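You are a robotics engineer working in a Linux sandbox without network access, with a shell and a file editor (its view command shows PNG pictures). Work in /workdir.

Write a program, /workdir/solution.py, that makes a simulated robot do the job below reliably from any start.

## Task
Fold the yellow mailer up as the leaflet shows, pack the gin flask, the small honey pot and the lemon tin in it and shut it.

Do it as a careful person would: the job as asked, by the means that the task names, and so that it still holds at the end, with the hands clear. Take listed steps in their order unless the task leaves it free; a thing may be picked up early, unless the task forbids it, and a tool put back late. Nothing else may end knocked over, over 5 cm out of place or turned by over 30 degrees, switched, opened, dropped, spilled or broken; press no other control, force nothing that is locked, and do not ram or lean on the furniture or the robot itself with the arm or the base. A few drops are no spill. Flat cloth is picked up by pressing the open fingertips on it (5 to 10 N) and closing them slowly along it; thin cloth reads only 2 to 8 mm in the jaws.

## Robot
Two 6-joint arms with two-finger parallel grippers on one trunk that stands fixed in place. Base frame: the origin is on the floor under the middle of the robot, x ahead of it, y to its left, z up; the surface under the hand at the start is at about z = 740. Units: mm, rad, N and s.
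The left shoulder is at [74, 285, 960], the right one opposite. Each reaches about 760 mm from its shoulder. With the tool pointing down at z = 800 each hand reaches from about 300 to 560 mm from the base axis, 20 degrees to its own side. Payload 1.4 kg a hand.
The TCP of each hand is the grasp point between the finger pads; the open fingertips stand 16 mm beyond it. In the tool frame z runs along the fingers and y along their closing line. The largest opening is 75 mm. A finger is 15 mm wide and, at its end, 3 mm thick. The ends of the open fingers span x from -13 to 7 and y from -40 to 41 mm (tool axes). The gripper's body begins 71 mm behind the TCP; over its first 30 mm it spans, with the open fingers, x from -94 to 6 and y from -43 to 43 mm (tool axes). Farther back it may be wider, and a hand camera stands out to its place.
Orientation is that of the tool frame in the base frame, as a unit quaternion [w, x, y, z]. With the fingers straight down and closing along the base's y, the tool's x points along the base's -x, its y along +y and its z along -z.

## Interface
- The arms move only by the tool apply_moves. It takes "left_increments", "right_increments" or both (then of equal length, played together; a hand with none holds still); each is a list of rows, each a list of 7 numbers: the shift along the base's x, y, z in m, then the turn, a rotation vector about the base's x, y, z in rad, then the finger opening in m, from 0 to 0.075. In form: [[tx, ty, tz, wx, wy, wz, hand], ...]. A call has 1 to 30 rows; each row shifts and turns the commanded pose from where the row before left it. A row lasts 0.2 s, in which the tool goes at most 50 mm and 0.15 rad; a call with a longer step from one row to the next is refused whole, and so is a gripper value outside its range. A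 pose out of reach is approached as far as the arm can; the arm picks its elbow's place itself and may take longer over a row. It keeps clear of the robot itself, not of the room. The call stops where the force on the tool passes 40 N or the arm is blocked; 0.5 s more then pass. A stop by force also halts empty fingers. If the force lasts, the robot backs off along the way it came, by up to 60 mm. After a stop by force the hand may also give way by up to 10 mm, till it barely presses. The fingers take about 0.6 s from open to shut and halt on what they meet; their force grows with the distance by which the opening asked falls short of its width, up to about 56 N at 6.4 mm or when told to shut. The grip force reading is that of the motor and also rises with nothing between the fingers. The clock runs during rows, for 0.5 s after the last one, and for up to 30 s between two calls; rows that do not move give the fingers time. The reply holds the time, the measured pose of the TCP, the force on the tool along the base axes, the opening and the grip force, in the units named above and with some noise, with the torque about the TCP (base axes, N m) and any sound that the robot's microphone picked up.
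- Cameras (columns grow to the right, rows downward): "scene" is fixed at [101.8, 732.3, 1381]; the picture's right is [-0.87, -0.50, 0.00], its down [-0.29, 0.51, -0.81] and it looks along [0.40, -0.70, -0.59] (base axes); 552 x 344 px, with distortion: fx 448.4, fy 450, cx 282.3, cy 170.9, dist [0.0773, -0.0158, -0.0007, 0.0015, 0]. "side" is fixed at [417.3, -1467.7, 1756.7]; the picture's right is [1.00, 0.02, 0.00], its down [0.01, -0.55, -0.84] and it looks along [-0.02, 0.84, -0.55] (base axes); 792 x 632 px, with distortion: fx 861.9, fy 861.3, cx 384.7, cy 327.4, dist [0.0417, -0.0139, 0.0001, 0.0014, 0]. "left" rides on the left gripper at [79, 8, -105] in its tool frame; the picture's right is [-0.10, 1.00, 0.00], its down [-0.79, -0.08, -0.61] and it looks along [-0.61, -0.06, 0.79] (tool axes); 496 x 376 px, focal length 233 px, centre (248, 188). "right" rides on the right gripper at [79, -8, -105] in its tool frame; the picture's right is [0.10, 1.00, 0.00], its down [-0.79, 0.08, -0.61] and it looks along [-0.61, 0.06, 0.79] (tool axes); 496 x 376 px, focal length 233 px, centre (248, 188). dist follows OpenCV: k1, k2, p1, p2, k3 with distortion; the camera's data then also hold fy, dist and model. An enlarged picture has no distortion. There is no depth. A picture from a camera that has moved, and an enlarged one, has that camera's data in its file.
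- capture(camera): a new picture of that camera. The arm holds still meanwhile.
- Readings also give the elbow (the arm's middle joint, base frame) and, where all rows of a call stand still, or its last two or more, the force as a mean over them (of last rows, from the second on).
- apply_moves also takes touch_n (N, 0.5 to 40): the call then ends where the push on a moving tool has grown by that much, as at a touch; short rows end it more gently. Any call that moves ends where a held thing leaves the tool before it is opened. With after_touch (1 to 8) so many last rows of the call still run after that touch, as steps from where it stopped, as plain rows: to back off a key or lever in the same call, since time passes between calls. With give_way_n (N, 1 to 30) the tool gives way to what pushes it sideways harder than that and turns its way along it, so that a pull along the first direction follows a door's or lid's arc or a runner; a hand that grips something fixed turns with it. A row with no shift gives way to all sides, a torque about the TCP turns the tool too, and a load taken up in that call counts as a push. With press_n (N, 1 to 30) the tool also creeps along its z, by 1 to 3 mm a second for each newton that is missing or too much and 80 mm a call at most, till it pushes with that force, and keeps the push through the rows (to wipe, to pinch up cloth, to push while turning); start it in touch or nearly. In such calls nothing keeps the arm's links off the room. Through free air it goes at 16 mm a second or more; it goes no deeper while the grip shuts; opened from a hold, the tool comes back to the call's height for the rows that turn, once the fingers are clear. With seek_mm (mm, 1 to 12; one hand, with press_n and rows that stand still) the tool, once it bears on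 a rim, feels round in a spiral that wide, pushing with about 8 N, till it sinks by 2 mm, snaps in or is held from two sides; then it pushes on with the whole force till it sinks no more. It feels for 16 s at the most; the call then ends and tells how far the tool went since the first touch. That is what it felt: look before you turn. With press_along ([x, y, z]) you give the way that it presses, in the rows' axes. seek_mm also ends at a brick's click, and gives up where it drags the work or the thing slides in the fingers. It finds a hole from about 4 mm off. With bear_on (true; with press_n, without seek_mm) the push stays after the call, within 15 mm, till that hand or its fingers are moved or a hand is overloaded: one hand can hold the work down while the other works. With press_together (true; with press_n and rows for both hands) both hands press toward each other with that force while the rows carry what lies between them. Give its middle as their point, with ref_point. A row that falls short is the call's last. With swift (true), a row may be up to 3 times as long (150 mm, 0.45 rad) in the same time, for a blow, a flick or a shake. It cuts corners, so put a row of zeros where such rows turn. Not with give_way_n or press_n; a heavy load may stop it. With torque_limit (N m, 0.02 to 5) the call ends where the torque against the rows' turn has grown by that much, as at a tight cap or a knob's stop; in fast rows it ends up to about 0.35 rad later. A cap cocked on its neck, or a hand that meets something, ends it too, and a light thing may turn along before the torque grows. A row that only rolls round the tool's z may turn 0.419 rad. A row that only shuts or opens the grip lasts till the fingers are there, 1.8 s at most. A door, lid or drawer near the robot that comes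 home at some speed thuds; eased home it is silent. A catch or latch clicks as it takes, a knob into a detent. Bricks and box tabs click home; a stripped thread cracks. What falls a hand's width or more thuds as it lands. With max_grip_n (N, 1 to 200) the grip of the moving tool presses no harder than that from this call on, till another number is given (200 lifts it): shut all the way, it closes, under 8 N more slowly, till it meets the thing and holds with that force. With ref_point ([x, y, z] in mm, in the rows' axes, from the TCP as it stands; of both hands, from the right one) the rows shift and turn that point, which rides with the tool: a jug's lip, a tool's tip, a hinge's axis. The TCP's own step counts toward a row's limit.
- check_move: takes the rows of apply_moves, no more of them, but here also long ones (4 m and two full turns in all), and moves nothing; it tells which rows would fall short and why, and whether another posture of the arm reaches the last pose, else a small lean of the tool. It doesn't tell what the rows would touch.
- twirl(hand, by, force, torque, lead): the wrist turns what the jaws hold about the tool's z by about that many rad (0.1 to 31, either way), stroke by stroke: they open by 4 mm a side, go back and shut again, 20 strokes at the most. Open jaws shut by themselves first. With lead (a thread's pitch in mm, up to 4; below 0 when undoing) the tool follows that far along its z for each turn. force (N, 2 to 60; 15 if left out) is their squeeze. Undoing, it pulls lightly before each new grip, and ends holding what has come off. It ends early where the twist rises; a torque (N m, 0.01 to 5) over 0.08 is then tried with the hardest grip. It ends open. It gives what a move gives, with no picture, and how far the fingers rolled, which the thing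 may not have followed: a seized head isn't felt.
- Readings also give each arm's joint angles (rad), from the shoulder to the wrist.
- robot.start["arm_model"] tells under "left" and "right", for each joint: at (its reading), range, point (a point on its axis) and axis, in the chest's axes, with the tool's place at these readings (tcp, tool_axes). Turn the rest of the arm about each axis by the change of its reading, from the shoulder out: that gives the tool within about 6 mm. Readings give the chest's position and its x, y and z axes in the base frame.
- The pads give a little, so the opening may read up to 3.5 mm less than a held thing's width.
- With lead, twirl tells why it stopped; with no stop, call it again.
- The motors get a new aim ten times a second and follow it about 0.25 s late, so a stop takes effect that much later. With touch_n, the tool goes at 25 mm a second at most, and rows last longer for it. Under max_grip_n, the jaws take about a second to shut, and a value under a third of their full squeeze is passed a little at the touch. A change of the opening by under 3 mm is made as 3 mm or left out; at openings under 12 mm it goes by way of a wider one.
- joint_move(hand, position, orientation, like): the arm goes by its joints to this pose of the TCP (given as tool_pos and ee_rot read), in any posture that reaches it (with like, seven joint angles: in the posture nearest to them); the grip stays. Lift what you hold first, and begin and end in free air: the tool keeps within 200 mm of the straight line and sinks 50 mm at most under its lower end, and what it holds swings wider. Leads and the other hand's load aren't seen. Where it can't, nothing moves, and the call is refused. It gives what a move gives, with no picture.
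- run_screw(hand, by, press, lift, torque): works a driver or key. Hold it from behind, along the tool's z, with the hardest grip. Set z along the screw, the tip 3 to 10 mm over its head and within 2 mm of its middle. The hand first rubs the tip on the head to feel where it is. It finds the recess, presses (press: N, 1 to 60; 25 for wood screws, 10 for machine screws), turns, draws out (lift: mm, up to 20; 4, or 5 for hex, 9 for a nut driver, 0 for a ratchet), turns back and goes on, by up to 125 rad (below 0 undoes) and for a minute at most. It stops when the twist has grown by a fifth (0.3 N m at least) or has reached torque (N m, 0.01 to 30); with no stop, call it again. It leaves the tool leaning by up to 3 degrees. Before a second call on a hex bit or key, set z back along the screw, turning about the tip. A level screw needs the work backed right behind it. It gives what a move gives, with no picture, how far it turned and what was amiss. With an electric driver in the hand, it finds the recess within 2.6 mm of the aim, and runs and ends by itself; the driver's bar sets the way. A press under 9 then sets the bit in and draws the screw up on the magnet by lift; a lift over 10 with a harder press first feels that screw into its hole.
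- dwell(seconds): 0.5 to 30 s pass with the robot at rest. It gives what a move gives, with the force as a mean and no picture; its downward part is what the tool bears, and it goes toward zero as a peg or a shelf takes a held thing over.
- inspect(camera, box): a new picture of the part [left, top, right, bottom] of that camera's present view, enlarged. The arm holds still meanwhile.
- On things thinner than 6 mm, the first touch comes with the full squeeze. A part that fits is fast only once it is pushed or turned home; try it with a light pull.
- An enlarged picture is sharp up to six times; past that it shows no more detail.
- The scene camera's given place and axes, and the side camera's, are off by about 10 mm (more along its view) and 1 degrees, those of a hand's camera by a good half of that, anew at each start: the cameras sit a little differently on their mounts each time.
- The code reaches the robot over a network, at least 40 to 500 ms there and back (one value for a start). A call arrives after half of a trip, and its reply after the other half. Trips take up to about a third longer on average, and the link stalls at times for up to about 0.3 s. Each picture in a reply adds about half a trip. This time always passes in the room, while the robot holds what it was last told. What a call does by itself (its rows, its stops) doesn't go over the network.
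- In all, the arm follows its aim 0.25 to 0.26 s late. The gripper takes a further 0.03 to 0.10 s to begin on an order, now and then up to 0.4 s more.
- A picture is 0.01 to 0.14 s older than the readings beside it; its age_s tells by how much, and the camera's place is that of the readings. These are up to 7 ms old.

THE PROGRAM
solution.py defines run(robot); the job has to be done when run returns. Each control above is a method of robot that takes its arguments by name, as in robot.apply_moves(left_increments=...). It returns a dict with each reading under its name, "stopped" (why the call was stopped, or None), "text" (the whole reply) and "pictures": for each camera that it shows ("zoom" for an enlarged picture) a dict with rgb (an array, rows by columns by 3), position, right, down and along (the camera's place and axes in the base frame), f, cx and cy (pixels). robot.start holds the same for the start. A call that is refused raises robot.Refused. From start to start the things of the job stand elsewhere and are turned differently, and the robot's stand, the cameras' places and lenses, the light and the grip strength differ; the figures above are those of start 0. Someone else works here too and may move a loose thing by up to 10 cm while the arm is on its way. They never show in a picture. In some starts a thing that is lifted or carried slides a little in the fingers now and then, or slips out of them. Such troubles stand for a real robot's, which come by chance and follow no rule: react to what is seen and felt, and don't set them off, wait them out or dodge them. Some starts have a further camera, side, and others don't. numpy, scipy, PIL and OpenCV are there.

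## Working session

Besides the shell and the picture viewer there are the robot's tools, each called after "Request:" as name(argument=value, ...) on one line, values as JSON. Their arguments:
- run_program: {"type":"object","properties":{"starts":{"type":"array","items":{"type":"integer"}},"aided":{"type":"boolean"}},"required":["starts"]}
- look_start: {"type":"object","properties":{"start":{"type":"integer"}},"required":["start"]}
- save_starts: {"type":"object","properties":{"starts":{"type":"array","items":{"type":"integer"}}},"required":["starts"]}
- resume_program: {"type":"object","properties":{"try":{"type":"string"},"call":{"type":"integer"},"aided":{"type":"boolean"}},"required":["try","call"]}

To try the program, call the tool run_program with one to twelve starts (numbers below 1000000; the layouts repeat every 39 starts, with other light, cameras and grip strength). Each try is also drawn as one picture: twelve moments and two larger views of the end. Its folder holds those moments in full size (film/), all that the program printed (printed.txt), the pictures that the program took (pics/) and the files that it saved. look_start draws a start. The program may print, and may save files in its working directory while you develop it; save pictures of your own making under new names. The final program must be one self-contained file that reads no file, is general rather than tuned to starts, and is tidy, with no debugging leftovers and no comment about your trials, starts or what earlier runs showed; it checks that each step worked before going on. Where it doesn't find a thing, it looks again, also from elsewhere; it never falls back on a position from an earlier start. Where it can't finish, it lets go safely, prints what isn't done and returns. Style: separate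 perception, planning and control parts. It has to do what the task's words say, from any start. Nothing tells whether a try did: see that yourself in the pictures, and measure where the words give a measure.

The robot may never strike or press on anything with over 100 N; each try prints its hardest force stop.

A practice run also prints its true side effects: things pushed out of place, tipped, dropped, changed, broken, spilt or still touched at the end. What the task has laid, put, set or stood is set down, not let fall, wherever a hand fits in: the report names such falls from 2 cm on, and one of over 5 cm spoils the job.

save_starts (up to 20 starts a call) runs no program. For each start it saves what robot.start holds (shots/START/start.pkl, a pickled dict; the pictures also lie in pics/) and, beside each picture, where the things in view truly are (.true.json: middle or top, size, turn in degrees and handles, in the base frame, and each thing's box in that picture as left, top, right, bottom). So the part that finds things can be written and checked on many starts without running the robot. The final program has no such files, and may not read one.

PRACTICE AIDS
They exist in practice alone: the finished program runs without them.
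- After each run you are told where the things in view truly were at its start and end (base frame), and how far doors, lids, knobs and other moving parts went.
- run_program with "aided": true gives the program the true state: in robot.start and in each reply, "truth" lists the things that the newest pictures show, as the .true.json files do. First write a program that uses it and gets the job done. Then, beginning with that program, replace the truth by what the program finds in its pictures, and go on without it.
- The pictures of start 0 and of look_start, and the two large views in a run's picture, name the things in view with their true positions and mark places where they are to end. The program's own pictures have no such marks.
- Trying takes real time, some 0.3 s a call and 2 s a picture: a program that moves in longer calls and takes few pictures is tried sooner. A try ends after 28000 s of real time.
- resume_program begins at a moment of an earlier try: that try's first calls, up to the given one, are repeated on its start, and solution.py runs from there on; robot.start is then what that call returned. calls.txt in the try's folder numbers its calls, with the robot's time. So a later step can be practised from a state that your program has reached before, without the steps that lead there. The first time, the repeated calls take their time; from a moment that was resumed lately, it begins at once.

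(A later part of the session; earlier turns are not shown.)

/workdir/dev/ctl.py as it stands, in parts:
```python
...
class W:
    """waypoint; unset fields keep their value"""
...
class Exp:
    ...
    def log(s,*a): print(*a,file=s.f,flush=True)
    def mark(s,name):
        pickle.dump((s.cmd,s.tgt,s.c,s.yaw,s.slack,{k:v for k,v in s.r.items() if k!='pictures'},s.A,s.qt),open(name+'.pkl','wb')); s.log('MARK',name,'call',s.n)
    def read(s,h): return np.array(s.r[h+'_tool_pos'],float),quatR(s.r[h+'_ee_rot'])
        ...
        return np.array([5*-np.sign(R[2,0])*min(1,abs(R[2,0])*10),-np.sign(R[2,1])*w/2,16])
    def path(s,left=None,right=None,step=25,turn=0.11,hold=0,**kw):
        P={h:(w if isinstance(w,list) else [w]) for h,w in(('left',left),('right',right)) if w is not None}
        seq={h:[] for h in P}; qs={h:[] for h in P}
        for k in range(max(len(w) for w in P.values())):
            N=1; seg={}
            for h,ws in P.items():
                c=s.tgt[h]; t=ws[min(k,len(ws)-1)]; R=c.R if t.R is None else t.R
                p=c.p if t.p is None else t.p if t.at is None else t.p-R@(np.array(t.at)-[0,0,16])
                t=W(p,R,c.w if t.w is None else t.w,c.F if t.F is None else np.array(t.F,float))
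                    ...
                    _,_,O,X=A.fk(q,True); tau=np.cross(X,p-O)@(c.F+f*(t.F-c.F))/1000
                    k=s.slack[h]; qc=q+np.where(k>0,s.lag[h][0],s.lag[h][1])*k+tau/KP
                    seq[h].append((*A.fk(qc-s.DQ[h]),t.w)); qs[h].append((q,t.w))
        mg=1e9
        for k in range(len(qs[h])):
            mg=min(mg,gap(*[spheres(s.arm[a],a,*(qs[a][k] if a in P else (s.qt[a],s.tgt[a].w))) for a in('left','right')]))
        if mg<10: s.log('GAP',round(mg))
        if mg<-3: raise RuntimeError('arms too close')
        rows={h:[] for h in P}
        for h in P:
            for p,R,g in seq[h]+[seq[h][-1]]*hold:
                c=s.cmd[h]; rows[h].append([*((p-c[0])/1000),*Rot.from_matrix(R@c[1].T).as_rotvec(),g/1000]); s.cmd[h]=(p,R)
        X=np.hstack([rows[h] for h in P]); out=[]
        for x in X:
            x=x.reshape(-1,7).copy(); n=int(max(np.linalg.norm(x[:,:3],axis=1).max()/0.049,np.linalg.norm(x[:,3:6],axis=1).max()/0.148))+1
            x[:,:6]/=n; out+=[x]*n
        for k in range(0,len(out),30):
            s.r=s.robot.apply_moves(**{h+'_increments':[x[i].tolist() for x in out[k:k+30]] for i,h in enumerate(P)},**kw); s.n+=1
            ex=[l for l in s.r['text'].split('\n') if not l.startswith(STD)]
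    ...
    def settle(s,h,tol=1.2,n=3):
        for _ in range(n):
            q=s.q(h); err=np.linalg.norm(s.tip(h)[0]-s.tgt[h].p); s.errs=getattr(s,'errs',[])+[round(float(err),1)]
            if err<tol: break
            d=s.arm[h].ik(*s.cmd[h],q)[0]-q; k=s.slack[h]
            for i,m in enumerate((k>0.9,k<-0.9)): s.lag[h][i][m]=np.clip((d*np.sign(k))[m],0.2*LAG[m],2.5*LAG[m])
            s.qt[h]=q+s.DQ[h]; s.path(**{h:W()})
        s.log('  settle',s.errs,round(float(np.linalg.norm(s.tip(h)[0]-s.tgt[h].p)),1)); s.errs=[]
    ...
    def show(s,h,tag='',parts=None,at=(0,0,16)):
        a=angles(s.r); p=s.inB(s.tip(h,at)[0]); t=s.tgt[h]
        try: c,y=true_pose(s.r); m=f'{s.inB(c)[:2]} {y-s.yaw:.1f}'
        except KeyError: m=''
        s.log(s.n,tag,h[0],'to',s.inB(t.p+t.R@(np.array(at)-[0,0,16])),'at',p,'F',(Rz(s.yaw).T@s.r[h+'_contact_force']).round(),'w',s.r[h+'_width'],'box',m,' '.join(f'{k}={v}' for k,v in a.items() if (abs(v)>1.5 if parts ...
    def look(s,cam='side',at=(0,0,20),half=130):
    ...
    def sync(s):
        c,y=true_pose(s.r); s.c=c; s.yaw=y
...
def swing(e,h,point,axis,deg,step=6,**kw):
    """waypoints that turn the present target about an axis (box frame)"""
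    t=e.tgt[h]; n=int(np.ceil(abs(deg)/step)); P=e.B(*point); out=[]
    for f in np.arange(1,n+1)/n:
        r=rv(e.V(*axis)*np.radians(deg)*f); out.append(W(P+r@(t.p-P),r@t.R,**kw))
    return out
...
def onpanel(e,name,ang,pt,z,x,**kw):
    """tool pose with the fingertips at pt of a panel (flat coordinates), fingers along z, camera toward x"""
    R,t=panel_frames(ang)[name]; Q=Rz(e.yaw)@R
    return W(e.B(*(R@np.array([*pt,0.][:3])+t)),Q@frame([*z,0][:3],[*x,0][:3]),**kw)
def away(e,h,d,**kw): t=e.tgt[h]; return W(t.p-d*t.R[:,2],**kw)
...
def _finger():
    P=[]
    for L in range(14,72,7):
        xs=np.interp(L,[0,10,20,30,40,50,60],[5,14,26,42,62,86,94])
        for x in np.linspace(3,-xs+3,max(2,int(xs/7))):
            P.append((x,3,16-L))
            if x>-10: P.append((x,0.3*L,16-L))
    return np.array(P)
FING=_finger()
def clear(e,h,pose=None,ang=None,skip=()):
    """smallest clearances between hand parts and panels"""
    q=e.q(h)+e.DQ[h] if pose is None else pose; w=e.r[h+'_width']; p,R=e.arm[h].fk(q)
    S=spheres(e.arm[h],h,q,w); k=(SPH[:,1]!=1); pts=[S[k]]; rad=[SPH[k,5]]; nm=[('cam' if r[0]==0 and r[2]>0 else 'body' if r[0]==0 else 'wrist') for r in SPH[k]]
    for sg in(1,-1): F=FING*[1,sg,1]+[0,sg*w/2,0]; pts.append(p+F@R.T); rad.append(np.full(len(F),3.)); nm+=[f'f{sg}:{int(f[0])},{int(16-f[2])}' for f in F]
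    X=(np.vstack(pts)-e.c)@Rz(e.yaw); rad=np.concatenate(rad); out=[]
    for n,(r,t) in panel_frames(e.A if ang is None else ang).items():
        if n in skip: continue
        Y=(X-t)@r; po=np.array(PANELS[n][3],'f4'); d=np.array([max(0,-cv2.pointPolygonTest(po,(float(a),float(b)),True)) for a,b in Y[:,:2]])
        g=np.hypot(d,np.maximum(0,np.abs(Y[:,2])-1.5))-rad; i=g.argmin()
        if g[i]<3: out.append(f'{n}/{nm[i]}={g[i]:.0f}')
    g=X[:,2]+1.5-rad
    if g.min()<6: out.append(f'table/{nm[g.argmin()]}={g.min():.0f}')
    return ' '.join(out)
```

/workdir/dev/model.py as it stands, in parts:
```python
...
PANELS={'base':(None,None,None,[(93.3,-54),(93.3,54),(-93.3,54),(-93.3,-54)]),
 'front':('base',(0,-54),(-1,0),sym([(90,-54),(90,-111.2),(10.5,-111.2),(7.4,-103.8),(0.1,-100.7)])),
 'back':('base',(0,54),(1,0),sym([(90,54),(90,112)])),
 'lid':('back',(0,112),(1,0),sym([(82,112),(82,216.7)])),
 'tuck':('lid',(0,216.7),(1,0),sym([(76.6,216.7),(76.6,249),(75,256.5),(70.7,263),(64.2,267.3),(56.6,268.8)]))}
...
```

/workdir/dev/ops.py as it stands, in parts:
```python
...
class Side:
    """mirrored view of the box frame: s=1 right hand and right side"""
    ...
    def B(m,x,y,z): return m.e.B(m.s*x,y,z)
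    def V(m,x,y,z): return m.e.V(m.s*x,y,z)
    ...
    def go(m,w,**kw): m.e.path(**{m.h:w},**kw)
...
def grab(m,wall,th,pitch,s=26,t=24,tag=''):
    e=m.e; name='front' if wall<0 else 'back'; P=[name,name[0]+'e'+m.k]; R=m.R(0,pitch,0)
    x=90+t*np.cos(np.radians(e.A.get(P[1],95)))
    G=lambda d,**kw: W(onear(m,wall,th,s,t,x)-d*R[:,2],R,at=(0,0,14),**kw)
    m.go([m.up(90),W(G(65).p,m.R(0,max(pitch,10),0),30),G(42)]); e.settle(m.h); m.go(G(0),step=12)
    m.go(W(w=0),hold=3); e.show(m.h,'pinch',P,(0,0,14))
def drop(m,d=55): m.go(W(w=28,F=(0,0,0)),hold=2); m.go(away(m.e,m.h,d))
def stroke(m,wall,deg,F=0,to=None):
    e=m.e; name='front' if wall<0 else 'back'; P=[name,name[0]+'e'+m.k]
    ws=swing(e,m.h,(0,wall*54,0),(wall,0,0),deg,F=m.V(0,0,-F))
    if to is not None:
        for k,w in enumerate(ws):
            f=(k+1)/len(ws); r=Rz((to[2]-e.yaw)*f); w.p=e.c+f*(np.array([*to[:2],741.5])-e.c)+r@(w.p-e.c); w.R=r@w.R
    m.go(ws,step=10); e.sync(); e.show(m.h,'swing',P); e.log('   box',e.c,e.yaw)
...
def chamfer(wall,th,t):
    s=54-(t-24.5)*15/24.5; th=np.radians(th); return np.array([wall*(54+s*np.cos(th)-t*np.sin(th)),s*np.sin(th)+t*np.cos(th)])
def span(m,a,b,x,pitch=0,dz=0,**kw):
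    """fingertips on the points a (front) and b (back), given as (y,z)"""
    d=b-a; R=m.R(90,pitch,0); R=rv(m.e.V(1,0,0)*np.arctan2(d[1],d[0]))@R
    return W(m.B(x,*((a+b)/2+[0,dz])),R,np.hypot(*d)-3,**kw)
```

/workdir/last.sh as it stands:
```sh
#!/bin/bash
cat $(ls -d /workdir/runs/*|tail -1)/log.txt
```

Request:
resume_program(try="063_start0", call=105, aided=true)

```text
start 0: the program ran to its end; ended at 275 s after 24 calls; force stops 1, the hardest at 44 N; side effects: kit box right back ear is still touched; kit box right front ear is still touched; kit box flap is still touched; picture: runs/064_start0/film.png
truly, at the start (base frame, mm): yellow mailer middle [398.0, -63.0, 741.0], turned -98.0 degrees; gin flask middle [425.0, 259.0, 751.0], turned 180.0 degrees; yellow mailer inside top [402.0, -63.0, 743.0], turned -98.0 degrees; small honey pot middle [303.0, -439.0, 756.0], turned 156.0 degrees; lemon tin middle [421.0, -387.0, 749.0], turned 136.0 degrees; yellow mailer left front ear middle [334.0, 62.0, 741.0], turned to -0.0 degrees (shut 90.0, open 0.0); yellow mailer front wall middle [317.0, -50.0, 741.0], turned to 0.0 degrees (shut 90.0, open 0.0); yellow mailer left outer wall middle [416.0, 59.0, 741.0], turned to -0.0 degrees (shut 90.0, open 0.0); yellow mailer left wall top middle [421.0, 91.0, 741.0], turned to 0.0 degrees (shut 90.0, open 0.0); yellow mailer right inner wall middle [371.0, -247.0, 741.0], turned to 0.0 degrees (shut 90.0, open 0.0); yellow mailer right wall top middle [376.0, -216.0, 741.0], turned to 0.0 degrees (shut 90.0, open 0.0); yellow mailer right front ear middle [301.0, -163.0, 741.0], turned to -0.0 degrees (shut 90.0, open 0.0); yellow mailer right outer wall middle [381.0, -184.0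, 741.0], turned to -0.0 degrees (shut 90.0, open 0.0); yellow mailer left inner wall middle [426.0, 122.0, 741.0], turned to 0.0 degrees (shut 90.0, open 0.0); yellow mailer left back ear middle [496.0, 38.0, 741.0], turned to 0.0 degrees (shut 90.0, open 0.0); yellow mailer right back ear middle [463.0, -187.0, 741.0], turned to 0.0 degrees (shut 90.0, open 0.0)
truly, at the end (base frame, mm): yellow mailer middle [392.0, -10.0, 742.0], turned -89.0 degrees; gin flask middle [425.0, 262.0, 751.0], turned 179.0 degrees; yellow mailer inside top [396.0, -10.0, 743.0], turned -89.0 degrees; small honey pot middle [303.0, -439.0, 756.0], turned 156.0 degrees; lemon tin middle [421.0, -387.0, 749.0], turned 136.0 degrees; yellow mailer right back ear middle [422.0, -98.0, 768.0], turned to 92.4 degrees (shut 90.0, open 0.0); yellow mailer right outer wall middle [394.0, -132.0, 742.0], turned to 0.2 degrees (shut 90.0, open 0.0); yellow mailer left lid wing middle [430.0, 94.0, 851.0], turned to -1.3 degrees (shut 90.0, open 0.0); yellow mailer right wall top middle [394.0, -164.0, 743.0], turned to 16.2 degrees (shut 90.0, open 0.0); yellow mailer right front ear middle [336.0, -100.0, 778.0], turned to 90.6 degrees (shut 90.0, open 0.0); yellow mailer right lid wing middle [432.0, -112.0, 851.0], turned to 0.2 degrees (shut 90.0, open 0.0); yellow mailer back wall middle [445.0, -9.0, 771.0], turned to 92.5 degrees (shut 90.0, open 0.0); yellow mailer right inner wall middle [394.0, -195.0, 751.0], turned to -1.1 degrees (shut 90.0, open 0.0); yellow mailer left front ear middle [334.0, 81.0, 778.0], turned to 86.4 degrees (shut 90.0, open 0.0); yellow mailer lid middle [431.0, -9.0, 850.0], turned to 11.1 degrees (shut 90.0, open 0.0); yellow mailer front wall middle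 [317.0, -11.0, 762.0], turned to 44.6 degrees (shut 90.0, open 0.0)
truly, parts that move: yellow mailer left front ear turns from 90 (shut) to 0 (open) degrees: -0 at the start, -0 to 94.9 on the way, 86.4 at the end; yellow mailer front wall turns from 90 (shut) to 0 (open) degrees: 0 at the start, 0 to 92.6 on the way, 44.6 at the end; yellow mailer left outer wall turns from 90 (shut) to 0 (open) degrees: -0 at the start, -0 to 1 on the way, 0.2 at the end; yellow mailer left wall top turns from 90 (shut) to 0 (open) degrees: 0 at the start, 0 to 15.4 on the way, 15.4 at the end; yellow mailer right inner wall turns from 90 (shut) to 0 (open) degrees: 0 at the start, -1.2 to 0 on the way, -1.1 at the end; yellow mailer right wall top turns from 90 (shut) to 0 (open) degrees: 0 at the start, 0 to 16.2 on the way, 16.2 at the end; yellow mailer right front ear turns from 90 (shut) to 0 (open) degrees: -0 at the start, -0 to 91.2 on the way, 90.6 at the end; yellow mailer right outer wall turns from 90 (shut) to 0 (open) degrees: -0 at the start, -0 to 0.2 on the way, 0.2 at the end
ERR stopped
```

```bash
cd /workdir; ./last.sh | cut -c1-220
```

```text
1 swing l to [-100.2  -54.3   33.8] at [-95.7 -50.6  34.9] F [ 3.  4. -0.] w 2.1 box [0. 0.] 0.0 feL=86.4 front=53.9
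   box [389.  -11.  741.5] -92.90810965015764
  settle [3.2, 2.4, 1.3] 1.0
9 pinch l to [-88.  80.  24.] at [-88.9  79.9  24.3] F [-1. -1.  2.] w 2.1 box [0.9 1.1] 0.8 beL=89.5 back=0.0
10 swing l to [-100.    65.1   33.9] at [-94.4  57.   29.2] F [2. 2. 3.] w 2.1 box [0. 0.] 0.0 beL=87.9 back=40.6
   box [393.  -12.  741.5] -90.0
  settle [2.8, 0.9] 0.9
14 pinch r to [87.4 58.1 35.1] at [90.7 52.6 27.5] F [ 2. -4.  1.] w 2.1 box [-1.  0.] 0.1 beR=90.2 back=40.6 [l beL/f-1:3,14=-3]
17 swing r to [81.8 37.1 23. ] at [90.4 30.1 13.6] F [2. 1. 7.] w 2.1 box [0. 0.] 0.0 beR=92.3 back=92.6 [l lid/f-1:-72,49=-3 tuck/f-1:-79,56=-3 wingL/f1:-63,42=-0] [r table/cam=6]
   box [390.   -8.  741.5] -88.13673497224819
MARK back call 17
GAP 8
  settle [66.9, 63.3, 63.0] 63.0
TEXT ['stops so far: 1, the hardest at 44 N', 'stopped in row 6 (left hand): the force on the tool passed its limit at 44 N (the readings are from after the stop); the commanded pose is now the measured one']
23 STOP l to [-90.  -18.   53.6] at [-119.3  -14.9  127.9] F [-0.  2.  3.] w 70.8 box [2.1 1.9] -1.1 beR=92.4 topR=16.2 feR=90.5 back=92.5 feL=86.4 lid=11.1 front=44.6 [l lid/f1:-40,35=-3 tuck/body=-4 wingL/f1:-35,28=-3]
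```

View /workdir/v/a.png

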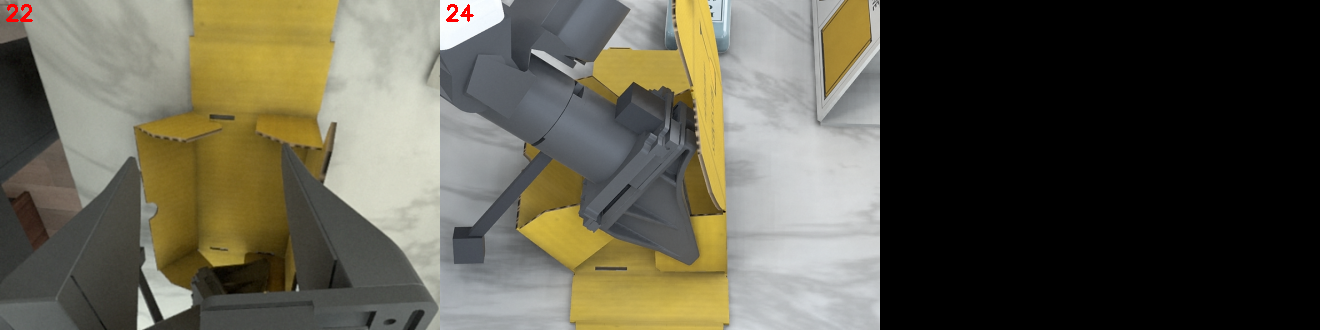

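```bash
cd /workdir; python3 - <<'E'
s=open('/workdir/dev/ctl.py').read()
s=s.replace("""d=np.array([max(0,-cv2.pointPolygonTest(po,(float(a),float(b)),True)) for a,b in Y[:,:2]])""","d=polydist(HULL[n],Y[:,:2])")
s=s.replace("FING=_finger()","""FING=_finger(); HULL={n:cv2.convexHull(np.array(v[3],'f4'))[:,0].astype(float) for n,v in PANELS.items()}
def polydist(po,Y):
    d=np.roll(po,-1,0)-po; r=Y[:,None]-po; t=np.clip((r*d).sum(2)/(d*d).sum(1),0,1); c=d[:,0]*r[...,1]-d[:,1]*r[...,0]
    return np.linalg.norm(r-t[...,None]*d,axis=2).min(1)*~((c>=0).all(1)|(c<=0).all(1))""")
s=s.replace("def clear(e,h,pose=None,ang=None,skip=()):","def clear(e,h,pose=None,ang=None,skip=(),w=None,tol=3):").replace("w=e.r[h+'_width']; p,R=e.arm[h].fk(q)","w=e.r[h+'_width'] if w is None else w; p,R=e.arm[h].fk(q)").replace("if g[i]<3: out","if g[i]<tol: out")
s=s.replace("def path(s,left=None,right=None,step=25,turn=0.11,hold=0,**kw):","def path(s,left=None,right=None,step=25,turn=0.11,hold=0,free=False,**kw):")
s=s.replace("        rows={h:[] for h in P}\n        for h in P:\n            for p,R,g in seq","""        if free:
            bad=[(k,h,c) for h in P for k,(q,g) in enumerate(qs[h]) for c in [clear(s,h,q,w=g,tol=0)] if c]
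            if bad: s.log('TOUCH',len(qs[h]),bad[0],bad[len(bad)//2],bad[-1])
        rows={h:[] for h in P}
        for h in P:
            for p,R,g in seq""")
s=s.replace("            if err<tol: break\n","            if err<tol: break\n            if err>20: s.show(h,'FAR'); s.look('side'); raise RuntimeError('far')\n")
open('/workdir/dev/ctl.py','w').write(s)
s=open('/workdir/dev/ops.py').read()
s=s.replace("30),G(42)])","30),G(42)],free=True)")
open('/workdir/dev/ops.py','w').write(s)
E
cat > solution.py <<'E'
import sys; sys.path.insert(0,'/workdir/dev')
from ops import *
@guard
def run(robot):
    e=Exp(robot,'063_start0/front'); e.sync(); R=Side(e,1); L=Side(e,-1)
    stroke(L,-1,-40,0,(390,-5,-90)); drop(L); e.sync()
    grab(L,1,0,2); stroke(L,1,43,4,(400,-5,-90))
    grab(R,1,e.A['back'],4); drop(L,35); L.go([W(L.B(120,-30,110),L.R(0,10,0)),W(L.B(120,-40,110),L.R(90,0,0),72)],free=True); e.sync(); stroke(R,1,92-e.A['back'],5,(400,-5,-90)); e.mark('back')
    P=['front','back','feL','beL']; th=e.A['front']; H=lambda th,**kw: span(L,chamfer(-1,th,42),chamfer(1,91,35),90,**kw)
    L.go([H(th,dz=40),H(th,dz=10)],free=True); e.settle('left'); e.look('left',at=(0,0,16),half=80)
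    L.go([H(th),W(F=(0,0,-12))],step=4); e.show('left','on',P); e.mark('on')
    for t in np.linspace(th,92,5)[1:]: L.go(H(t),step=4,hold=1); e.show('left',t,P)
    L.go(W(F=(0,0,-18))); drop(R); e.show('left','alone',P); e.look('left',at=(0,0,16),half=80); e.look('side',(0,0,50),150); e.mark('H')
E
```

```text
(no output)
```

Request:
resume_program(try="063_start0", call=105, aided=true)

```text
start 0: the program ran to its end; ended at 285 s after 33 calls; force stops 0; side effects: kit box left front ear is still touched; kit box flap is still touched; picture: runs/065_start0/film.png
truly, at the start (base frame, mm): yellow mailer middle [398.0, -63.0, 741.0], turned -98.0 degrees; gin flask middle [425.0, 259.0, 751.0], turned 180.0 degrees; yellow mailer inside top [402.0, -63.0, 743.0], turned -98.0 degrees; small honey pot middle [303.0, -439.0, 756.0], turned 156.0 degrees; lemon tin middle [421.0, -387.0, 749.0], turned 136.0 degrees; yellow mailer left front ear middle [334.0, 62.0, 741.0], turned to -0.0 degrees (shut 90.0, open 0.0); yellow mailer front wall middle [317.0, -50.0, 741.0], turned to 0.0 degrees (shut 90.0, open 0.0); yellow mailer left outer wall middle [416.0, 59.0, 741.0], turned to -0.0 degrees (shut 90.0, open 0.0); yellow mailer left wall top middle [421.0, 91.0, 741.0], turned to 0.0 degrees (shut 90.0, open 0.0); yellow mailer right inner wall middle [371.0, -247.0, 741.0], turned to 0.0 degrees (shut 90.0, open 0.0); yellow mailer right wall top middle [376.0, -216.0, 741.0], turned to 0.0 degrees (shut 90.0, open 0.0); yellow mailer right front ear middle [301.0, -163.0, 741.0], turned to -0.0 degrees (shut 90.0, open 0.0); yellow mailer right outer wall middle [381.0, -184.0, 741.0], turned to -0.0 degrees (shut 90.0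, open 0.0); yellow mailer left inner wall middle [426.0, 122.0, 741.0], turned to 0.0 degrees (shut 90.0, open 0.0); yellow mailer left back ear middle [496.0, 38.0, 741.0], turned to 0.0 degrees (shut 90.0, open 0.0); yellow mailer right back ear middle [463.0, -187.0, 741.0], turned to 0.0 degrees (shut 90.0, open 0.0)
truly, at the end (base frame, mm): yellow mailer middle [394.0, -12.0, 742.0], turned -87.0 degrees; gin flask middle [425.0, 259.0, 751.0], turned 180.0 degrees; yellow mailer inside top [398.0, -12.0, 743.0], turned -87.0 degrees; small honey pot middle [303.0, -439.0, 756.0], turned 156.0 degrees; lemon tin middle [421.0, -387.0, 749.0], turned 136.0 degrees; yellow mailer left front ear middle [332.0, 79.0, 778.0], turned to 80.3 degrees (shut 90.0, open 0.0); yellow mailer right front ear middle [342.0, -105.0, 778.0], turned to 90.4 degrees (shut 90.0, open 0.0); yellow mailer left outer wall middle [388.0, 110.0, 742.0], turned to 0.3 degrees (shut 90.0, open 0.0); yellow mailer left back ear middle [442.0, 81.0, 778.0], turned to 88.2 degrees (shut 90.0, open 0.0); yellow mailer left wall top middle [387.0, 142.0, 743.0], turned to 15.4 degrees (shut 90.0, open 0.0); yellow mailer right outer wall middle [400.0, -135.0, 742.0], turned to 0.2 degrees (shut 90.0, open 0.0); yellow mailer right back ear middle [451.0, -98.0, 778.0], turned to 93.5 degrees (shut 90.0, open 0.0); yellow mailer right lid wing middle [467.0, -112.0, 836.0], turned to 0.1 degrees (shut 90.0, open 0.0); yellow mailer left inner wall middle [385.0, 173.0, 751.0], turned to -1.2 degrees (shut 90.0, open 0.0); yellow mailer front wall middle [320.0, -16.0, 762.0], turned to 44.6 degrees (shut 90.0, open 0.0); yellow mailer right wall top middle [402.0, -167.0, 743.0], turned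 to 16.2 degrees (shut 90.0, open 0.0)
truly, parts that move: yellow mailer left front ear turns from 90 (shut) to 0 (open) degrees: -0 at the start, -0 to 89.5 on the way, 80.3 at the end; yellow mailer front wall turns from 90 (shut) to 0 (open) degrees: 0 at the start, 0 to 92.6 on the way, 44.6 at the end; yellow mailer left outer wall turns from 90 (shut) to 0 (open) degrees: -0 at the start, -0 to 1 on the way, 0.3 at the end; yellow mailer left wall top turns from 90 (shut) to 0 (open) degrees: 0 at the start, 0 to 15.4 on the way, 15.4 at the end; yellow mailer right inner wall turns from 90 (shut) to 0 (open) degrees: 0 at the start, -1.2 to 0 on the way, -1.1 at the end; yellow mailer right wall top turns from 90 (shut) to 0 (open) degrees: 0 at the start, 0 to 16.2 on the way, 16.2 at the end; yellow mailer right front ear turns from 90 (shut) to 0 (open) degrees: -0 at the start, -0 to 90.4 on the way, 90.4 at the end; yellow mailer right outer wall turns from 90 (shut) to 0 (open) degrees: -0 at the start, -0 to 0.2 on the way, 0.2 at the end
```

```bash
cd /workdir; ./last.sh | cut -c1-260
```

```text
1 swing l to [-98.  -52.7  33.8] at [-95.4 -49.7  34.9] F [ 3.  4. -1.] w 2.1 box [0. 0.] 0.0 feL=87.1 front=54.0
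   box [389.  -13.  741.5] -92.07025767489714
  settle [1.3, 1.1] 1.1
7 pinch l to [-88.  80.  24.] at [-88.   80.6  24.6] F [-1. -1.  2.] w 2.1 box [2.9 2.1] 1.1 beL=89.2 back=-0.1
8 swing l to [-99.3  65.7  33.9] at [-93.9  56.6  29.5] F [3. 3. 5.] w 2.1 box [0. 0.] 0.0 beL=88.3 back=40.4
   box [392.  -16.  741.5] -90.20722584287626
  settle [3.1, 2.2, 2.6] 1.7
14 pinch r to [87.5 58.2 35.1] at [90.1 55.3 33.9] F [ 1. -2.  2.] w 2.1 box [-1. -0.] 0.2 beR=90.3 back=40.6 [l beL/f-1:3,14=-3]
18 swing r to [83.4 32.3 24. ] at [88.8 26.7 19.9] F [ 1. -1.  8.] w 2.1 box [0. 0.] 0.0 beR=93.4 back=91.4
   box [394.  -12.  741.5] -86.94114909858075
MARK back call 18
TOUCH 4 (1, 'left', 'wingL/f1:-4,70=-2') (2, 'left', 'wingL/f1:-4,70=-2') (3, 'left', 'tuck/wrist=-12 wingL/f1:-4,70=-2')
TEXT ['the left forearm leant on something, up to 6 N']
TEXT ['the left forearm leant on something, up to 8 N']
TEXT ['the left forearm leant on something, up to 6 N']
  settle [6.1, 4.7, 4.1] 4.0
TEXT ['the left forearm leant on something, up to 15 N']
24 on l to [-90.  -18.   53.6] at [-77.2  -2.4  54.5] F [-2. -3. 14.] w 71.3 box [0. 0.] -0.0 beL=88.2 feL=87.1 back=91.5 [l lid/f1:-5,49=-3 tuck/wrist=-7 wingL/f1:3,49=-3] [r beR/f1:3,14=-1]
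MARK on call 24
TEXT ['the left forearm leant on something, up to 15 N']
25 57.275000000000006 l to [-90.  -11.9  53. ] at [-73.7   7.7  52.8] F [-5. -6. 11.] w 57.7 box [0. 0.] -0.0 beL=88.2 feL=87.1 back=91.5 [l lid/f1:3,70=-1 tuck/wrist=-10 wingL/f1:3,70=-1] [r beR/f1:3,14=-1]
TEXT ['the left forearm leant on something, up to 13 N']
26 68.85 l to [-90.   -6.1  51.2] at [-71.5  16.1  49.3] F [ 0. -0. 12.] w 46.5 box [0. 0.] -0.0 beL=88.2 feL=87.1 back=91.5 [l lid/f1:3,70=-2 tuck/wrist=-10 wingL/f1:3,70=-1] [r beR/f1:3,14=-1]
TEXT ['the left forearm leant on something, up to 12 N']
27 80.425 l to [-90.   -0.8  48.3] at [-71.9  20.4  46.1] F [-0.  4.  6.] w 35.2 box [0. 0.] -0.0 beL=88.2 feL=87.1 back=91.5 [l lid/f1:3,70=-0 tuck/wrist=-11 wingL/f1:3,70=-0] [r beR/f1:3,14=-1]
TEXT ['the left forearm leant on something, up to 12 N']
28 92.0 l to [-90.    3.8  44.4] at [-81.7   8.9  40.3] F [-1.  4.  6.] w 26.2 box [0. 0.] -0.0 beL=88.2 feL=87.1 back=91.6 [r beR/f1:3,14=-1]
TEXT ['the left forearm leant on something, up to 16 N']
TEXT ['the left forearm leant on something, up to 13 N']
TEXT ['the left forearm leant on something, up to 4 N']
31 alone l to [-90.    3.8  44.4] at [-89.7 -16.8  17.3] F [-1.  2.  4.] w 26.2 box [0. 0.] -0.1 feL=80.4 beL=88.2 front=44.6
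MARK H call 33
```

View /workdir/v/a.png

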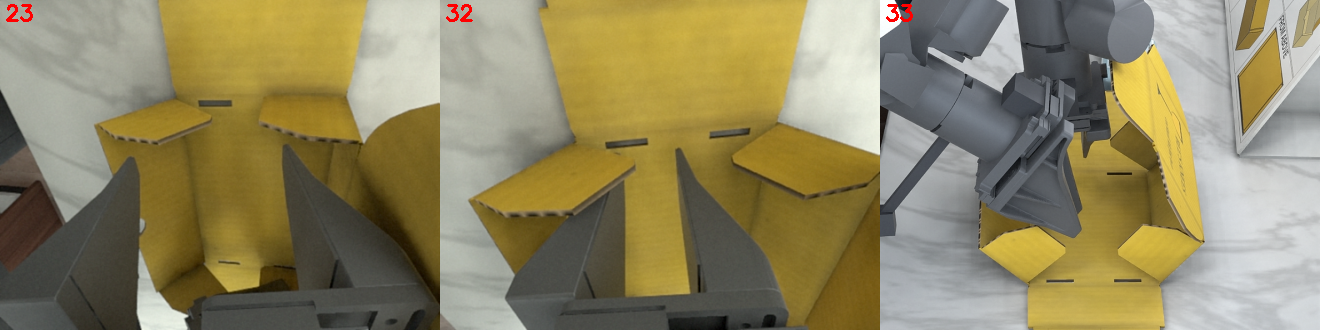

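```bash
cd /workdir
cat > dev/off.py <<'E'
from ops import *
class Fake: start=pickle.load(open('/workdir/shots/0/start.pkl','rb'))
os.chdir('/tmp'); e=Exp(Fake); e.c=np.array([400,0,741.5]); e.yaw=-90; R=Side(e,1); L=Side(e,-1)
def test(m,w,A,skip=(),tol=15):
    at=np.array((0,0,16) if w.at is None else w.at); a=e.arm[m.h]; q,err=a.ik(w.p-w.R@at,w.R,None,100)
    mg=np.degrees(np.minimum(q-a.lim[:,0],a.lim[:,1]-q))
    return ('UNREACH' if err>1e-3 else f'j{mg.argmin()}:{mg.min():.0f}')+' '+clear(e,m.h,q,A,skip,w.w,tol),q
E
cat > /tmp/r.py <<'E'
import sys; sys.path.insert(0,'/workdir/dev')
from off import *
def span2(m,a,b,x,yaw,pitch):
    d=b-a; Rr=m.R(yaw,pitch,0); Rr=rv(m.e.V(1,0,0)*np.arctan2(d[1],d[0]))@Rr
    return W(m.B(x,*((a+b)/2)),Rr,np.hypot(*d)-3)
for yaw,pitch in((90,10),(90,20),(90,30),(-90,0),(-90,-15),(-90,-25)):
    for f,b,ta,tb in((45,91,43,33),(91,91,43,33),(91,43,33,43),(91,91,33,43)):
        A=dict(front=f,back=b,feL=90,feR=90,beL=90,beR=90,topL=16,topR=16)
        print(yaw,pitch,f,b,ta,test(L,span2(L,chamfer(-1,f,ta),chamfer(1,b,tb),90,yaw,pitch),A,('feL','beL'),10)[0])
E
python3 /tmp/r.py
```

```text
90 10 45 91 43 j3:34 lid/body=5 tuck/wrist=-5 wingL/f1:3,70=-3
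90 10 91 91 43 j3:63 tuck/wrist=6
90 10 91 43 33 j3:56 
90 10 91 91 33 j3:30 lid/body=-10 tuck/wrist=-13 wingL/body=-5
90 20 45 91 43 j3:41 lid/body=4 tuck/wrist=3 wingL/f1:-4,70=-3
90 20 91 91 43 j2:59 
90 20 91 43 33 j5:58 
90 20 91 91 33 j3:38 lid/body=-12 tuck/body=-0 wingL/body=-6
90 30 45 91 43 j3:48 lid/body=3 tuck/body=2 wingL/f1:-4,70=-2
90 30 91 91 43 j2:53 
90 30 91 43 33 j5:55 
90 30 91 91 33 j3:45 lid/body=-14 tuck/body=-7 wingL/body=-7
-90 0 45 91 43 j5:3 lid/f-1:3,70=2 tuck/wrist=9 wingL/f-1:3,70=-3
-90 0 91 91 43 j5:0 
-90 0 91 43 33 j5:1 
-90 0 91 91 33 j5:4 lid/body=1 tuck/cam=10 wingL/body=-5
-90 -15 45 91 43 j5:8 wingL/f-1:3,70=-3
-90 -15 91 91 43 j5:7 
-90 -15 91 43 33 j5:8 
-90 -15 91 91 33 j5:9 tuck/cam=6 wingL/body=-4
-90 -25 45 91 43 j5:11 wingL/f-1:3,70=-2
-90 -25 91 91 43 j5:11 
-90 -25 91 43 33 j5:11 
-90 -25 91 91 33 j5:12 tuck/cam=4 wingL/body=-3
```

```bash
cd /workdir; cat > solution.py <<'E'
import sys; sys.path.insert(0,'/workdir/dev')
from ops import *
@guard
def run(robot):
    e=Exp(robot,'065_start0/back'); e.sync(); R=Side(e,1); L=Side(e,-1)
    P=['front','back','feL','beL']; th=e.A['front']; H=lambda th,**kw: span(L,chamfer(-1,th,43),chamfer(1,91,36),90.5,25,**kw)
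    L.go([H(th,dz=40),H(th,dz=10)],free=True); e.settle('left'); e.look('left',at=(0,0,16),half=80)
    L.go([H(th),W(F=(0,0,-12))],step=4); e.show('left','on',P); e.mark('on')
    for t in np.linspace(th,92,5)[1:]: L.go(H(t),step=4,hold=1); e.look('left',at=(0,0,16),half=80); e.show('left',t,P)
    L.go(W(F=(0,0,-18))); drop(R); e.look('side',(0,0,50),150); e.show('left','alone',P); e.mark('H')
E
```

```text
(no output)
```

Request:
resume_program(try="065_start0", call=123, aided=true)

```text
start 0: the program ran to its end; ended at 287 s after 18 calls; force stops 0; side effects: kit box left front ear is still touched; picture: runs/066_start0/film.png
truly, at the start (base frame, mm): yellow mailer middle [398.0, -63.0, 741.0], turned -98.0 degrees; gin flask middle [425.0, 259.0, 751.0], turned 180.0 degrees; yellow mailer inside top [402.0, -63.0, 743.0], turned -98.0 degrees; small honey pot middle [303.0, -439.0, 756.0], turned 156.0 degrees; lemon tin middle [421.0, -387.0, 749.0], turned 136.0 degrees; yellow mailer left front ear middle [334.0, 62.0, 741.0], turned to -0.0 degrees (shut 90.0, open 0.0); yellow mailer front wall middle [317.0, -50.0, 741.0], turned to 0.0 degrees (shut 90.0, open 0.0); yellow mailer left outer wall middle [416.0, 59.0, 741.0], turned to -0.0 degrees (shut 90.0, open 0.0); yellow mailer left wall top middle [421.0, 91.0, 741.0], turned to 0.0 degrees (shut 90.0, open 0.0); yellow mailer right inner wall middle [371.0, -247.0, 741.0], turned to 0.0 degrees (shut 90.0, open 0.0); yellow mailer right wall top middle [376.0, -216.0, 741.0], turned to 0.0 degrees (shut 90.0, open 0.0); yellow mailer right front ear middle [301.0, -163.0, 741.0], turned to -0.0 degrees (shut 90.0, open 0.0); yellow mailer right outer wall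 middle [381.0, -184.0, 741.0], turned to -0.0 degrees (shut 90.0, open 0.0); yellow mailer left inner wall middle [426.0, 122.0, 741.0], turned to 0.0 degrees (shut 90.0, open 0.0); yellow mailer left back ear middle [496.0, 38.0, 741.0], turned to 0.0 degrees (shut 90.0, open 0.0); yellow mailer right back ear middle [463.0, -187.0, 741.0], turned to 0.0 degrees (shut 90.0, open 0.0)
truly, at the end (base frame, mm): yellow mailer middle [421.0, -13.0, 747.0], turned -88.0 degrees; gin flask middle [425.0, 259.0, 751.0], turned 180.0 degrees; yellow mailer inside top [425.0, -12.0, 749.0], turned -88.0 degrees; small honey pot middle [303.0, -439.0, 756.0], turned 156.0 degrees; lemon tin middle [421.0, -387.0, 749.0], turned 136.0 degrees; yellow mailer left front ear middle [337.0, 98.0, 749.0], turned to -1.7 degrees (shut 90.0, open 0.0); yellow mailer right front ear middle [351.0, -105.0, 773.0], turned to 90.4 degrees (shut 90.0, open 0.0); yellow mailer right outer wall middle [425.0, -135.0, 747.0], turned to 0.1 degrees (shut 90.0, open 0.0); yellow mailer left outer wall middle [417.0, 110.0, 747.0], turned to 0.4 degrees (shut 90.0, open 0.0); yellow mailer left wall top middle [415.0, 142.0, 748.0], turned to 15.4 degrees (shut 90.0, open 0.0); yellow mailer front wall middle [340.0, -15.0, 750.0], turned to 23.5 degrees (shut 90.0, open 0.0); yellow mailer left inner wall middle [414.0, 173.0, 756.0], turned to -1.2 degrees (shut 90.0, open 0.0); yellow mailer right back ear middle [475.0, -101.0, 789.0], turned to 89.9 degrees (shut 90.0, open 0.0); yellow mailer right wall top middle [427.0, -167.0, 748.0], turned to 16.2 degrees (shut 90.0, open 0.0); yellow mailer right inner wall middle [427.0, -198.0, 757.0], turned to -1.1 degrees (shut 90.0, open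 0.0); yellow mailer left back ear middle [469.0, 80.0, 789.0], turned to 88.2 degrees (shut 90.0, open 0.0)
truly, parts that move: yellow mailer left front ear turns from 90 (shut) to 0 (open) degrees: -0 at the start, -1.7 to 89.5 on the way, -1.7 at the end; yellow mailer front wall turns from 90 (shut) to 0 (open) degrees: 0 at the start, 0 to 92.6 on the way, 23.5 at the end; yellow mailer left outer wall turns from 90 (shut) to 0 (open) degrees: -0 at the start, -0 to 1 on the way, 0.4 at the end; yellow mailer left wall top turns from 90 (shut) to 0 (open) degrees: 0 at the start, 0 to 15.4 on the way, 15.4 at the end; yellow mailer right inner wall turns from 90 (shut) to 0 (open) degrees: 0 at the start, -1.2 to 0 on the way, -1.1 at the end; yellow mailer right wall top turns from 90 (shut) to 0 (open) degrees: 0 at the start, 0 to 16.2 on the way, 16.2 at the end; yellow mailer right front ear turns from 90 (shut) to 0 (open) degrees: -0 at the start, -0 to 90.4 on the way, 90.4 at the end; yellow mailer right outer wall turns from 90 (shut) to 0 (open) degrees: -0 at the start, -0 to 0.2 on the way, 0.1 at the end
```

```bash
cd /workdir; ./last.sh | cut -c1-260
```

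```text
TOUCH 7 (5, 'left', 'wingL/f1:-4,70=-1') (6, 'left', 'wingL/f1:-4,70=-1') (6, 'left', 'wingL/f1:-4,70=-1')
  settle [2.5, 3.5, 2.9] 1.2
6 on l to [-90.5 -17.9  53.4] at [-106.5  -35.    45.1] F [-2. -2. 10.] w 69.0 box [0. 0.] -0.0 feL=69.8 beL=88.2 back=91.5 [l tuck/wrist=3] [r beR/f-1:-10,21=-1]
MARK on call 6
8 57.275000000000006 l to [-90.5 -11.9  52.7] at [-121.   -52.1   33.8] F [-3. -7.  5.] w 56.4 box [0. 0.] -0.0 feL=50.8 beL=88.2 back=91.5 [l tuck/wrist=-1] [r beR/f-1:-10,21=-1]
10 68.85 l to [-90.5  -6.1  50.8] at [-126.6  -55.    34.6] F [-1. -4.  8.] w 43.5 box [0. 0.] -0.0 feL=36.4 beL=88.2 back=91.5 [l tuck/wrist=0] [r beR/f-1:-10,21=-1]
12 80.425 l to [-90.5  -0.8  47.8] at [-133.1  -67.    26.7] F [-1.  1.  4.] w 33.1 box [0.1 1. ] -0.4 feL=6.9 back=91.7 [l tuck/wrist=-6] [r beR/f1:3,14=-1]
14 92.0 l to [-90.5   3.8  43.7] at [-138.2  -66.3    6.9] F [-0.  1.  2.] w 24.4 box [2.5 9.9] -5.1 feL=-1.5 back=92.0 [r beR/f1:3,14=-3]
18 alone l to [-90.5   3.8  43.7] at [-134.9  -58.7    5.8] F [-1. -2.  5.] w 24.2 box [ 2.4 26.9] -1.2 feL=-1.7 front=23.5 beL=88.2
MARK H call 18
```

View /workdir/v/a.png

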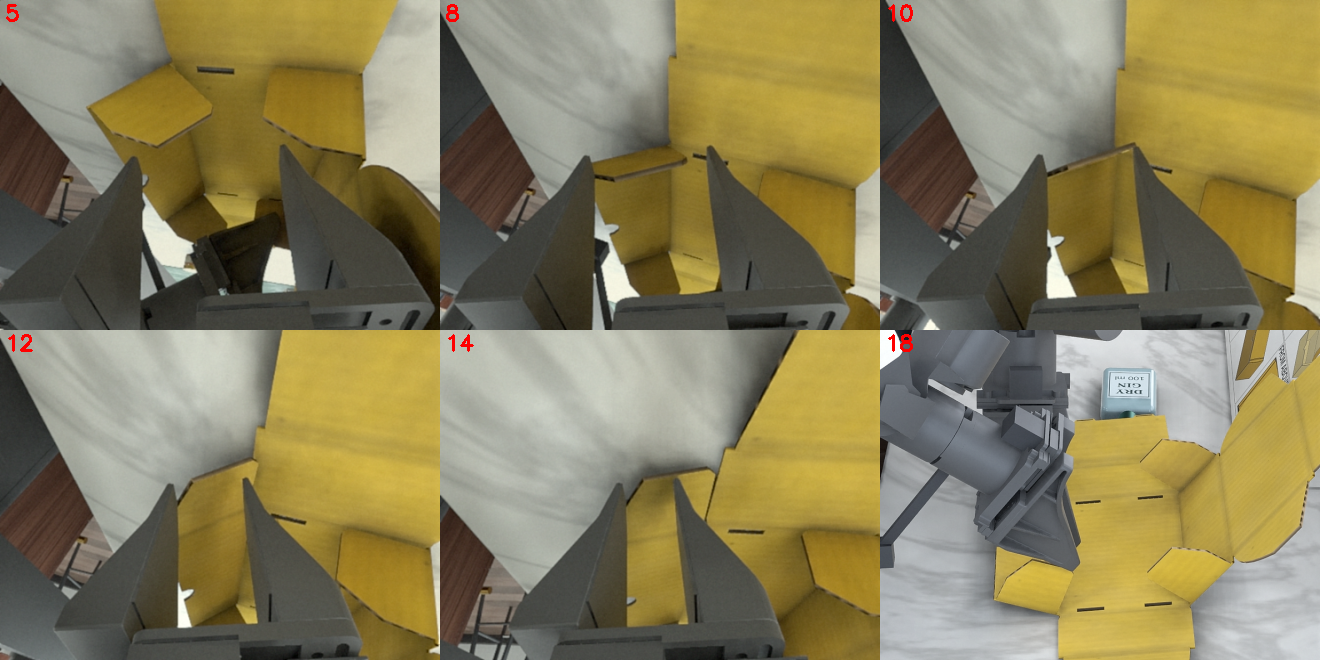

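```bash
cd /workdir
cat >> dev/ops.py <<'E'
def wallgrip(m,f,d=0,x=55,**kw): s=m.s; return onpanel(m.e,'front',{'front':f},(s*(x+.42*d),-96-.9*d),(-s*.42,.9),(s,0),**kw)
E
cat > solution.py <<'E'
import sys; sys.path.insert(0,'/workdir/dev')
from ops import *
@guard
def run(robot):
    e=Exp(robot,'065_start0/back'); e.sync(); R=Side(e,1); L=Side(e,-1); P=['front','back','feL','beL']
    stroke(R,1,-47,3,(405,-5,-90)); th=e.A['back']
    grab(L,1,th,50-(88-th),18,27); e.look('left',at=(0,0,16),half=70); drop(R,40); e.sync(); f=e.A['front']; G=lambda *a,**k: wallgrip(R,*a,**k)
    R.go([W(R.B(110,-60,120),R.R(40,10,0)),G(f,60,w=30),G(f,32)],free=True); e.settle('right'); R.go(G(f),step=12); R.go(W(w=0),hold=3); e.show('right','pinch',P)
    R.go([G(t) for t in np.linspace(f,92,7)[1:]],step=8); e.sync(); e.show('right','up',P); e.mark('both')
    stroke(L,1,84-e.A['back'],4); e.look('left',at=(0,0,16),half=70); e.show('left','84',P)
    for k in range(2): L.go(swing(e,'left',(0,54,0),(1,0,0),4,F=(0,0,-8-4*k)),hold=1); e.look('left',at=(0,0,16),half=70); e.show('left','more',P)
    R.go(W(w=40),hold=3); e.show('right','open',P); R.go(away(e,'right',40)); e.look('left',at=(0,0,16),half=70); e.look('side',(0,0,50),150); e.show('left','alone',P); e.mark('H')
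E
```

```text
(no output)
```

Request:
resume_program(try="065_start0", call=123, aided=true)

```text
start 0: the program ran to its end; ended at 305 s after 25 calls; force stops 0; side effects: kit box left front ear is still touched; kit box left back ear is still touched; picture: runs/067_start0/film.png
truly, at the start (base frame, mm): yellow mailer middle [398.0, -63.0, 741.0], turned -98.0 degrees; gin flask middle [425.0, 259.0, 751.0], turned 180.0 degrees; yellow mailer inside top [402.0, -63.0, 743.0], turned -98.0 degrees; small honey pot middle [303.0, -439.0, 756.0], turned 156.0 degrees; lemon tin middle [421.0, -387.0, 749.0], turned 136.0 degrees; yellow mailer left front ear middle [334.0, 62.0, 741.0], turned to -0.0 degrees (shut 90.0, open 0.0); yellow mailer front wall middle [317.0, -50.0, 741.0], turned to 0.0 degrees (shut 90.0, open 0.0); yellow mailer left outer wall middle [416.0, 59.0, 741.0], turned to -0.0 degrees (shut 90.0, open 0.0); yellow mailer left wall top middle [421.0, 91.0, 741.0], turned to 0.0 degrees (shut 90.0, open 0.0); yellow mailer right inner wall middle [371.0, -247.0, 741.0], turned to 0.0 degrees (shut 90.0, open 0.0); yellow mailer right wall top middle [376.0, -216.0, 741.0], turned to 0.0 degrees (shut 90.0, open 0.0); yellow mailer right front ear middle [301.0, -163.0, 741.0], turned to -0.0 degrees (shut 90.0, open 0.0); yellow mailer right outer wall middle [381.0, -184.0, 741.0], turned to -0.0 degrees (shut 90.0, open 0.0); yellow mailer left inner wall middle [426.0, 122.0, 741.0], turned to 0.0 degrees (shut 90.0, open 0.0); yellow mailer left back ear middle [496.0, 38.0, 741.0], turned to 0.0 degrees (shut 90.0, open 0.0); yellow mailer right back ear middle [463.0, -187.0, 741.0], turned to 0.0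 degrees (shut 90.0, open 0.0)
truly, at the end (base frame, mm): yellow mailer middle [399.0, -7.0, 743.0], turned -87.0 degrees; gin flask middle [425.0, 261.0, 751.0], turned 179.0 degrees; yellow mailer inside top [403.0, -7.0, 745.0], turned -87.0 degrees; small honey pot middle [303.0, -439.0, 756.0], turned 156.0 degrees; lemon tin middle [421.0, -387.0, 749.0], turned 136.0 degrees; yellow mailer left back ear middle [430.0, 85.0, 776.0], turned to 90.5 degrees (shut 90.0, open 0.0); yellow mailer left outer wall middle [393.0, 116.0, 744.0], turned to 1.2 degrees (shut 90.0, open 0.0); yellow mailer left front ear middle [365.0, 83.0, 769.0], turned to 87.0 degrees (shut 90.0, open 0.0); yellow mailer right front ear middle [374.0, -98.0, 769.0], turned to 90.4 degrees (shut 90.0, open 0.0); yellow mailer left wall top middle [392.0, 148.0, 745.0], turned to 16.5 degrees (shut 90.0, open 0.0); yellow mailer back wall middle [458.0, -4.0, 774.0], turned to 78.5 degrees (shut 90.0, open 0.0); yellow mailer left inner wall middle [390.0, 178.0, 755.0], turned to 0.3 degrees (shut 90.0, open 0.0); yellow mailer left lid wing middle [468.0, 100.0, 854.0], turned to -1.4 degrees (shut 90.0, open 0.0); yellow mailer front wall middle [346.0, -10.0, 770.0], turned to 92.6 degrees (shut 90.0, open 0.0); yellow mailer right back ear middle [439.0, -93.0, 776.0], turned to 95.0 degrees (shut 90.0, open 0.0); yellow mailer right outer wall middle [406.0, -129.0, 744.0], turned to 0.7 degrees (shut 90.0, open 0.0)
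truly, parts that move: yellow mailer left front ear turns from 90 (shut) to 0 (open) degrees: -0 at the start, -0 to 87.1 on the way, 87 at the end; yellow mailer front wall turns from 90 (shut) to 0 (open) degrees: 0 at the start, 0 to 92.6 on the way, 92.6 at the end; yellow mailer left outer wall turns from 90 (shut) to 0 (open) degrees: -0 at the start, -0 to 1.5 on the way, 1.2 at the end; yellow mailer left wall top turns from 90 (shut) to 0 (open) degrees: 0 at the start, 0 to 16.5 on the way, 16.5 at the end; yellow mailer right inner wall turns from 90 (shut) to 0 (open) degrees: 0 at the start, -1.1 to 0 on the way, -1.1 at the end; yellow mailer right wall top turns from 90 (shut) to 0 (open) degrees: 0 at the start, 0 to 16.2 on the way, 16.2 at the end; yellow mailer right front ear turns from 90 (shut) to 0 (open) degrees: -0 at the start, -0 to 90.4 on the way, 90.4 at the end; yellow mailer right outer wall turns from 90 (shut) to 0 (open) degrees: -0 at the start, -0 to 0.8 on the way, 0.7 at the end
```

```bash
cd /workdir; ./last.sh | cut -c1-260
```

```text
1 swing r to [82.5 61.  32.2] at [88.8 53.4 32.3] F [  5. -10.   4.] w 2.1 box [0. 0.] 0.0 beR=95.6 back=44.0
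   box [398.   -8.  741.5] -88.0608401077803
  settle [2.6, 0.6] 0.6
5 pinch l to [-90.8  48.2  31.9] at [-91.4  46.5  30.1] F [-2. -2.  1.] w 2.1 box [-1.  0.] 0.1 beL=89.4 back=43.9 [r beR/f1:-10,21=-1]
  settle [2.8, 4.0, 5.6] 5.1
14 pinch r to [ 55.  -83.3  30.1] at [ 55.7 -83.1  30.8] F [ 1. -1.  3.] w 2.3 box [0. 1.] 0.1 beL=89.3 front=44.2 back=43.5 feL=87.1
15 up r to [ 56.8 -53.8  42. ] at [ 54.4 -53.3  42.1] F [ 2. -4.  2.] w 2.3 box [0. 0.] 0.0 beL=89.6 front=90.7 feL=87.1 back=43.8
MARK both call 15
16 swing l to [-88.1  30.   19. ] at [-91.6  27.6  14.7] F [2. 4. 6.] w 2.1 box [0. 0.] 0.0 beL=90.5 back=82.1 [l feL/f1:3,42=1] [r front/f1:3,14=-1]
   box [400.   -6.  741.5] -87.02087143336624
17 84 l to [-88.1  30.   19. ] at [-91.6  27.6  14.7] F [2. 4. 6.] w 2.1 box [0. 0.] 0.0 beL=90.5 feL=87.1 front=90.7 back=82.1
19 more l to [-88.1  28.8  17.2] at [-92.1  28.1  16.7] F [-3.  2. 11.] w 2.1 box [0. 0.] 0.0 beL=90.2 feL=86.7 front=91.8 back=80.4
21 more l to [-88.1  27.6  15.4] at [-92.4  29.3  18.2] F [-4.  1. 21.] w 2.1 box [ 1.  -0.1] 0.0 beL=90.1 feL=86.7 front=92.6 back=78.6
22 open r to [ 56.8 -53.8  42. ] at [ 56.4 -55.   41.3] F [ 1. -4.  2.] w 40.5 box [ 1.  -0.1] 0.0 beL=90.4 feL=86.9 front=92.6 back=78.5
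25 alone l to [-88.1  27.6  15.4] at [-91.9  29.5  18.1] F [-3.  2. 20.] w 2.1 box [ 0.9 -1.1] -0.0 beL=90.5 feL=87.0 back=78.5 front=92.6
MARK H call 25
```

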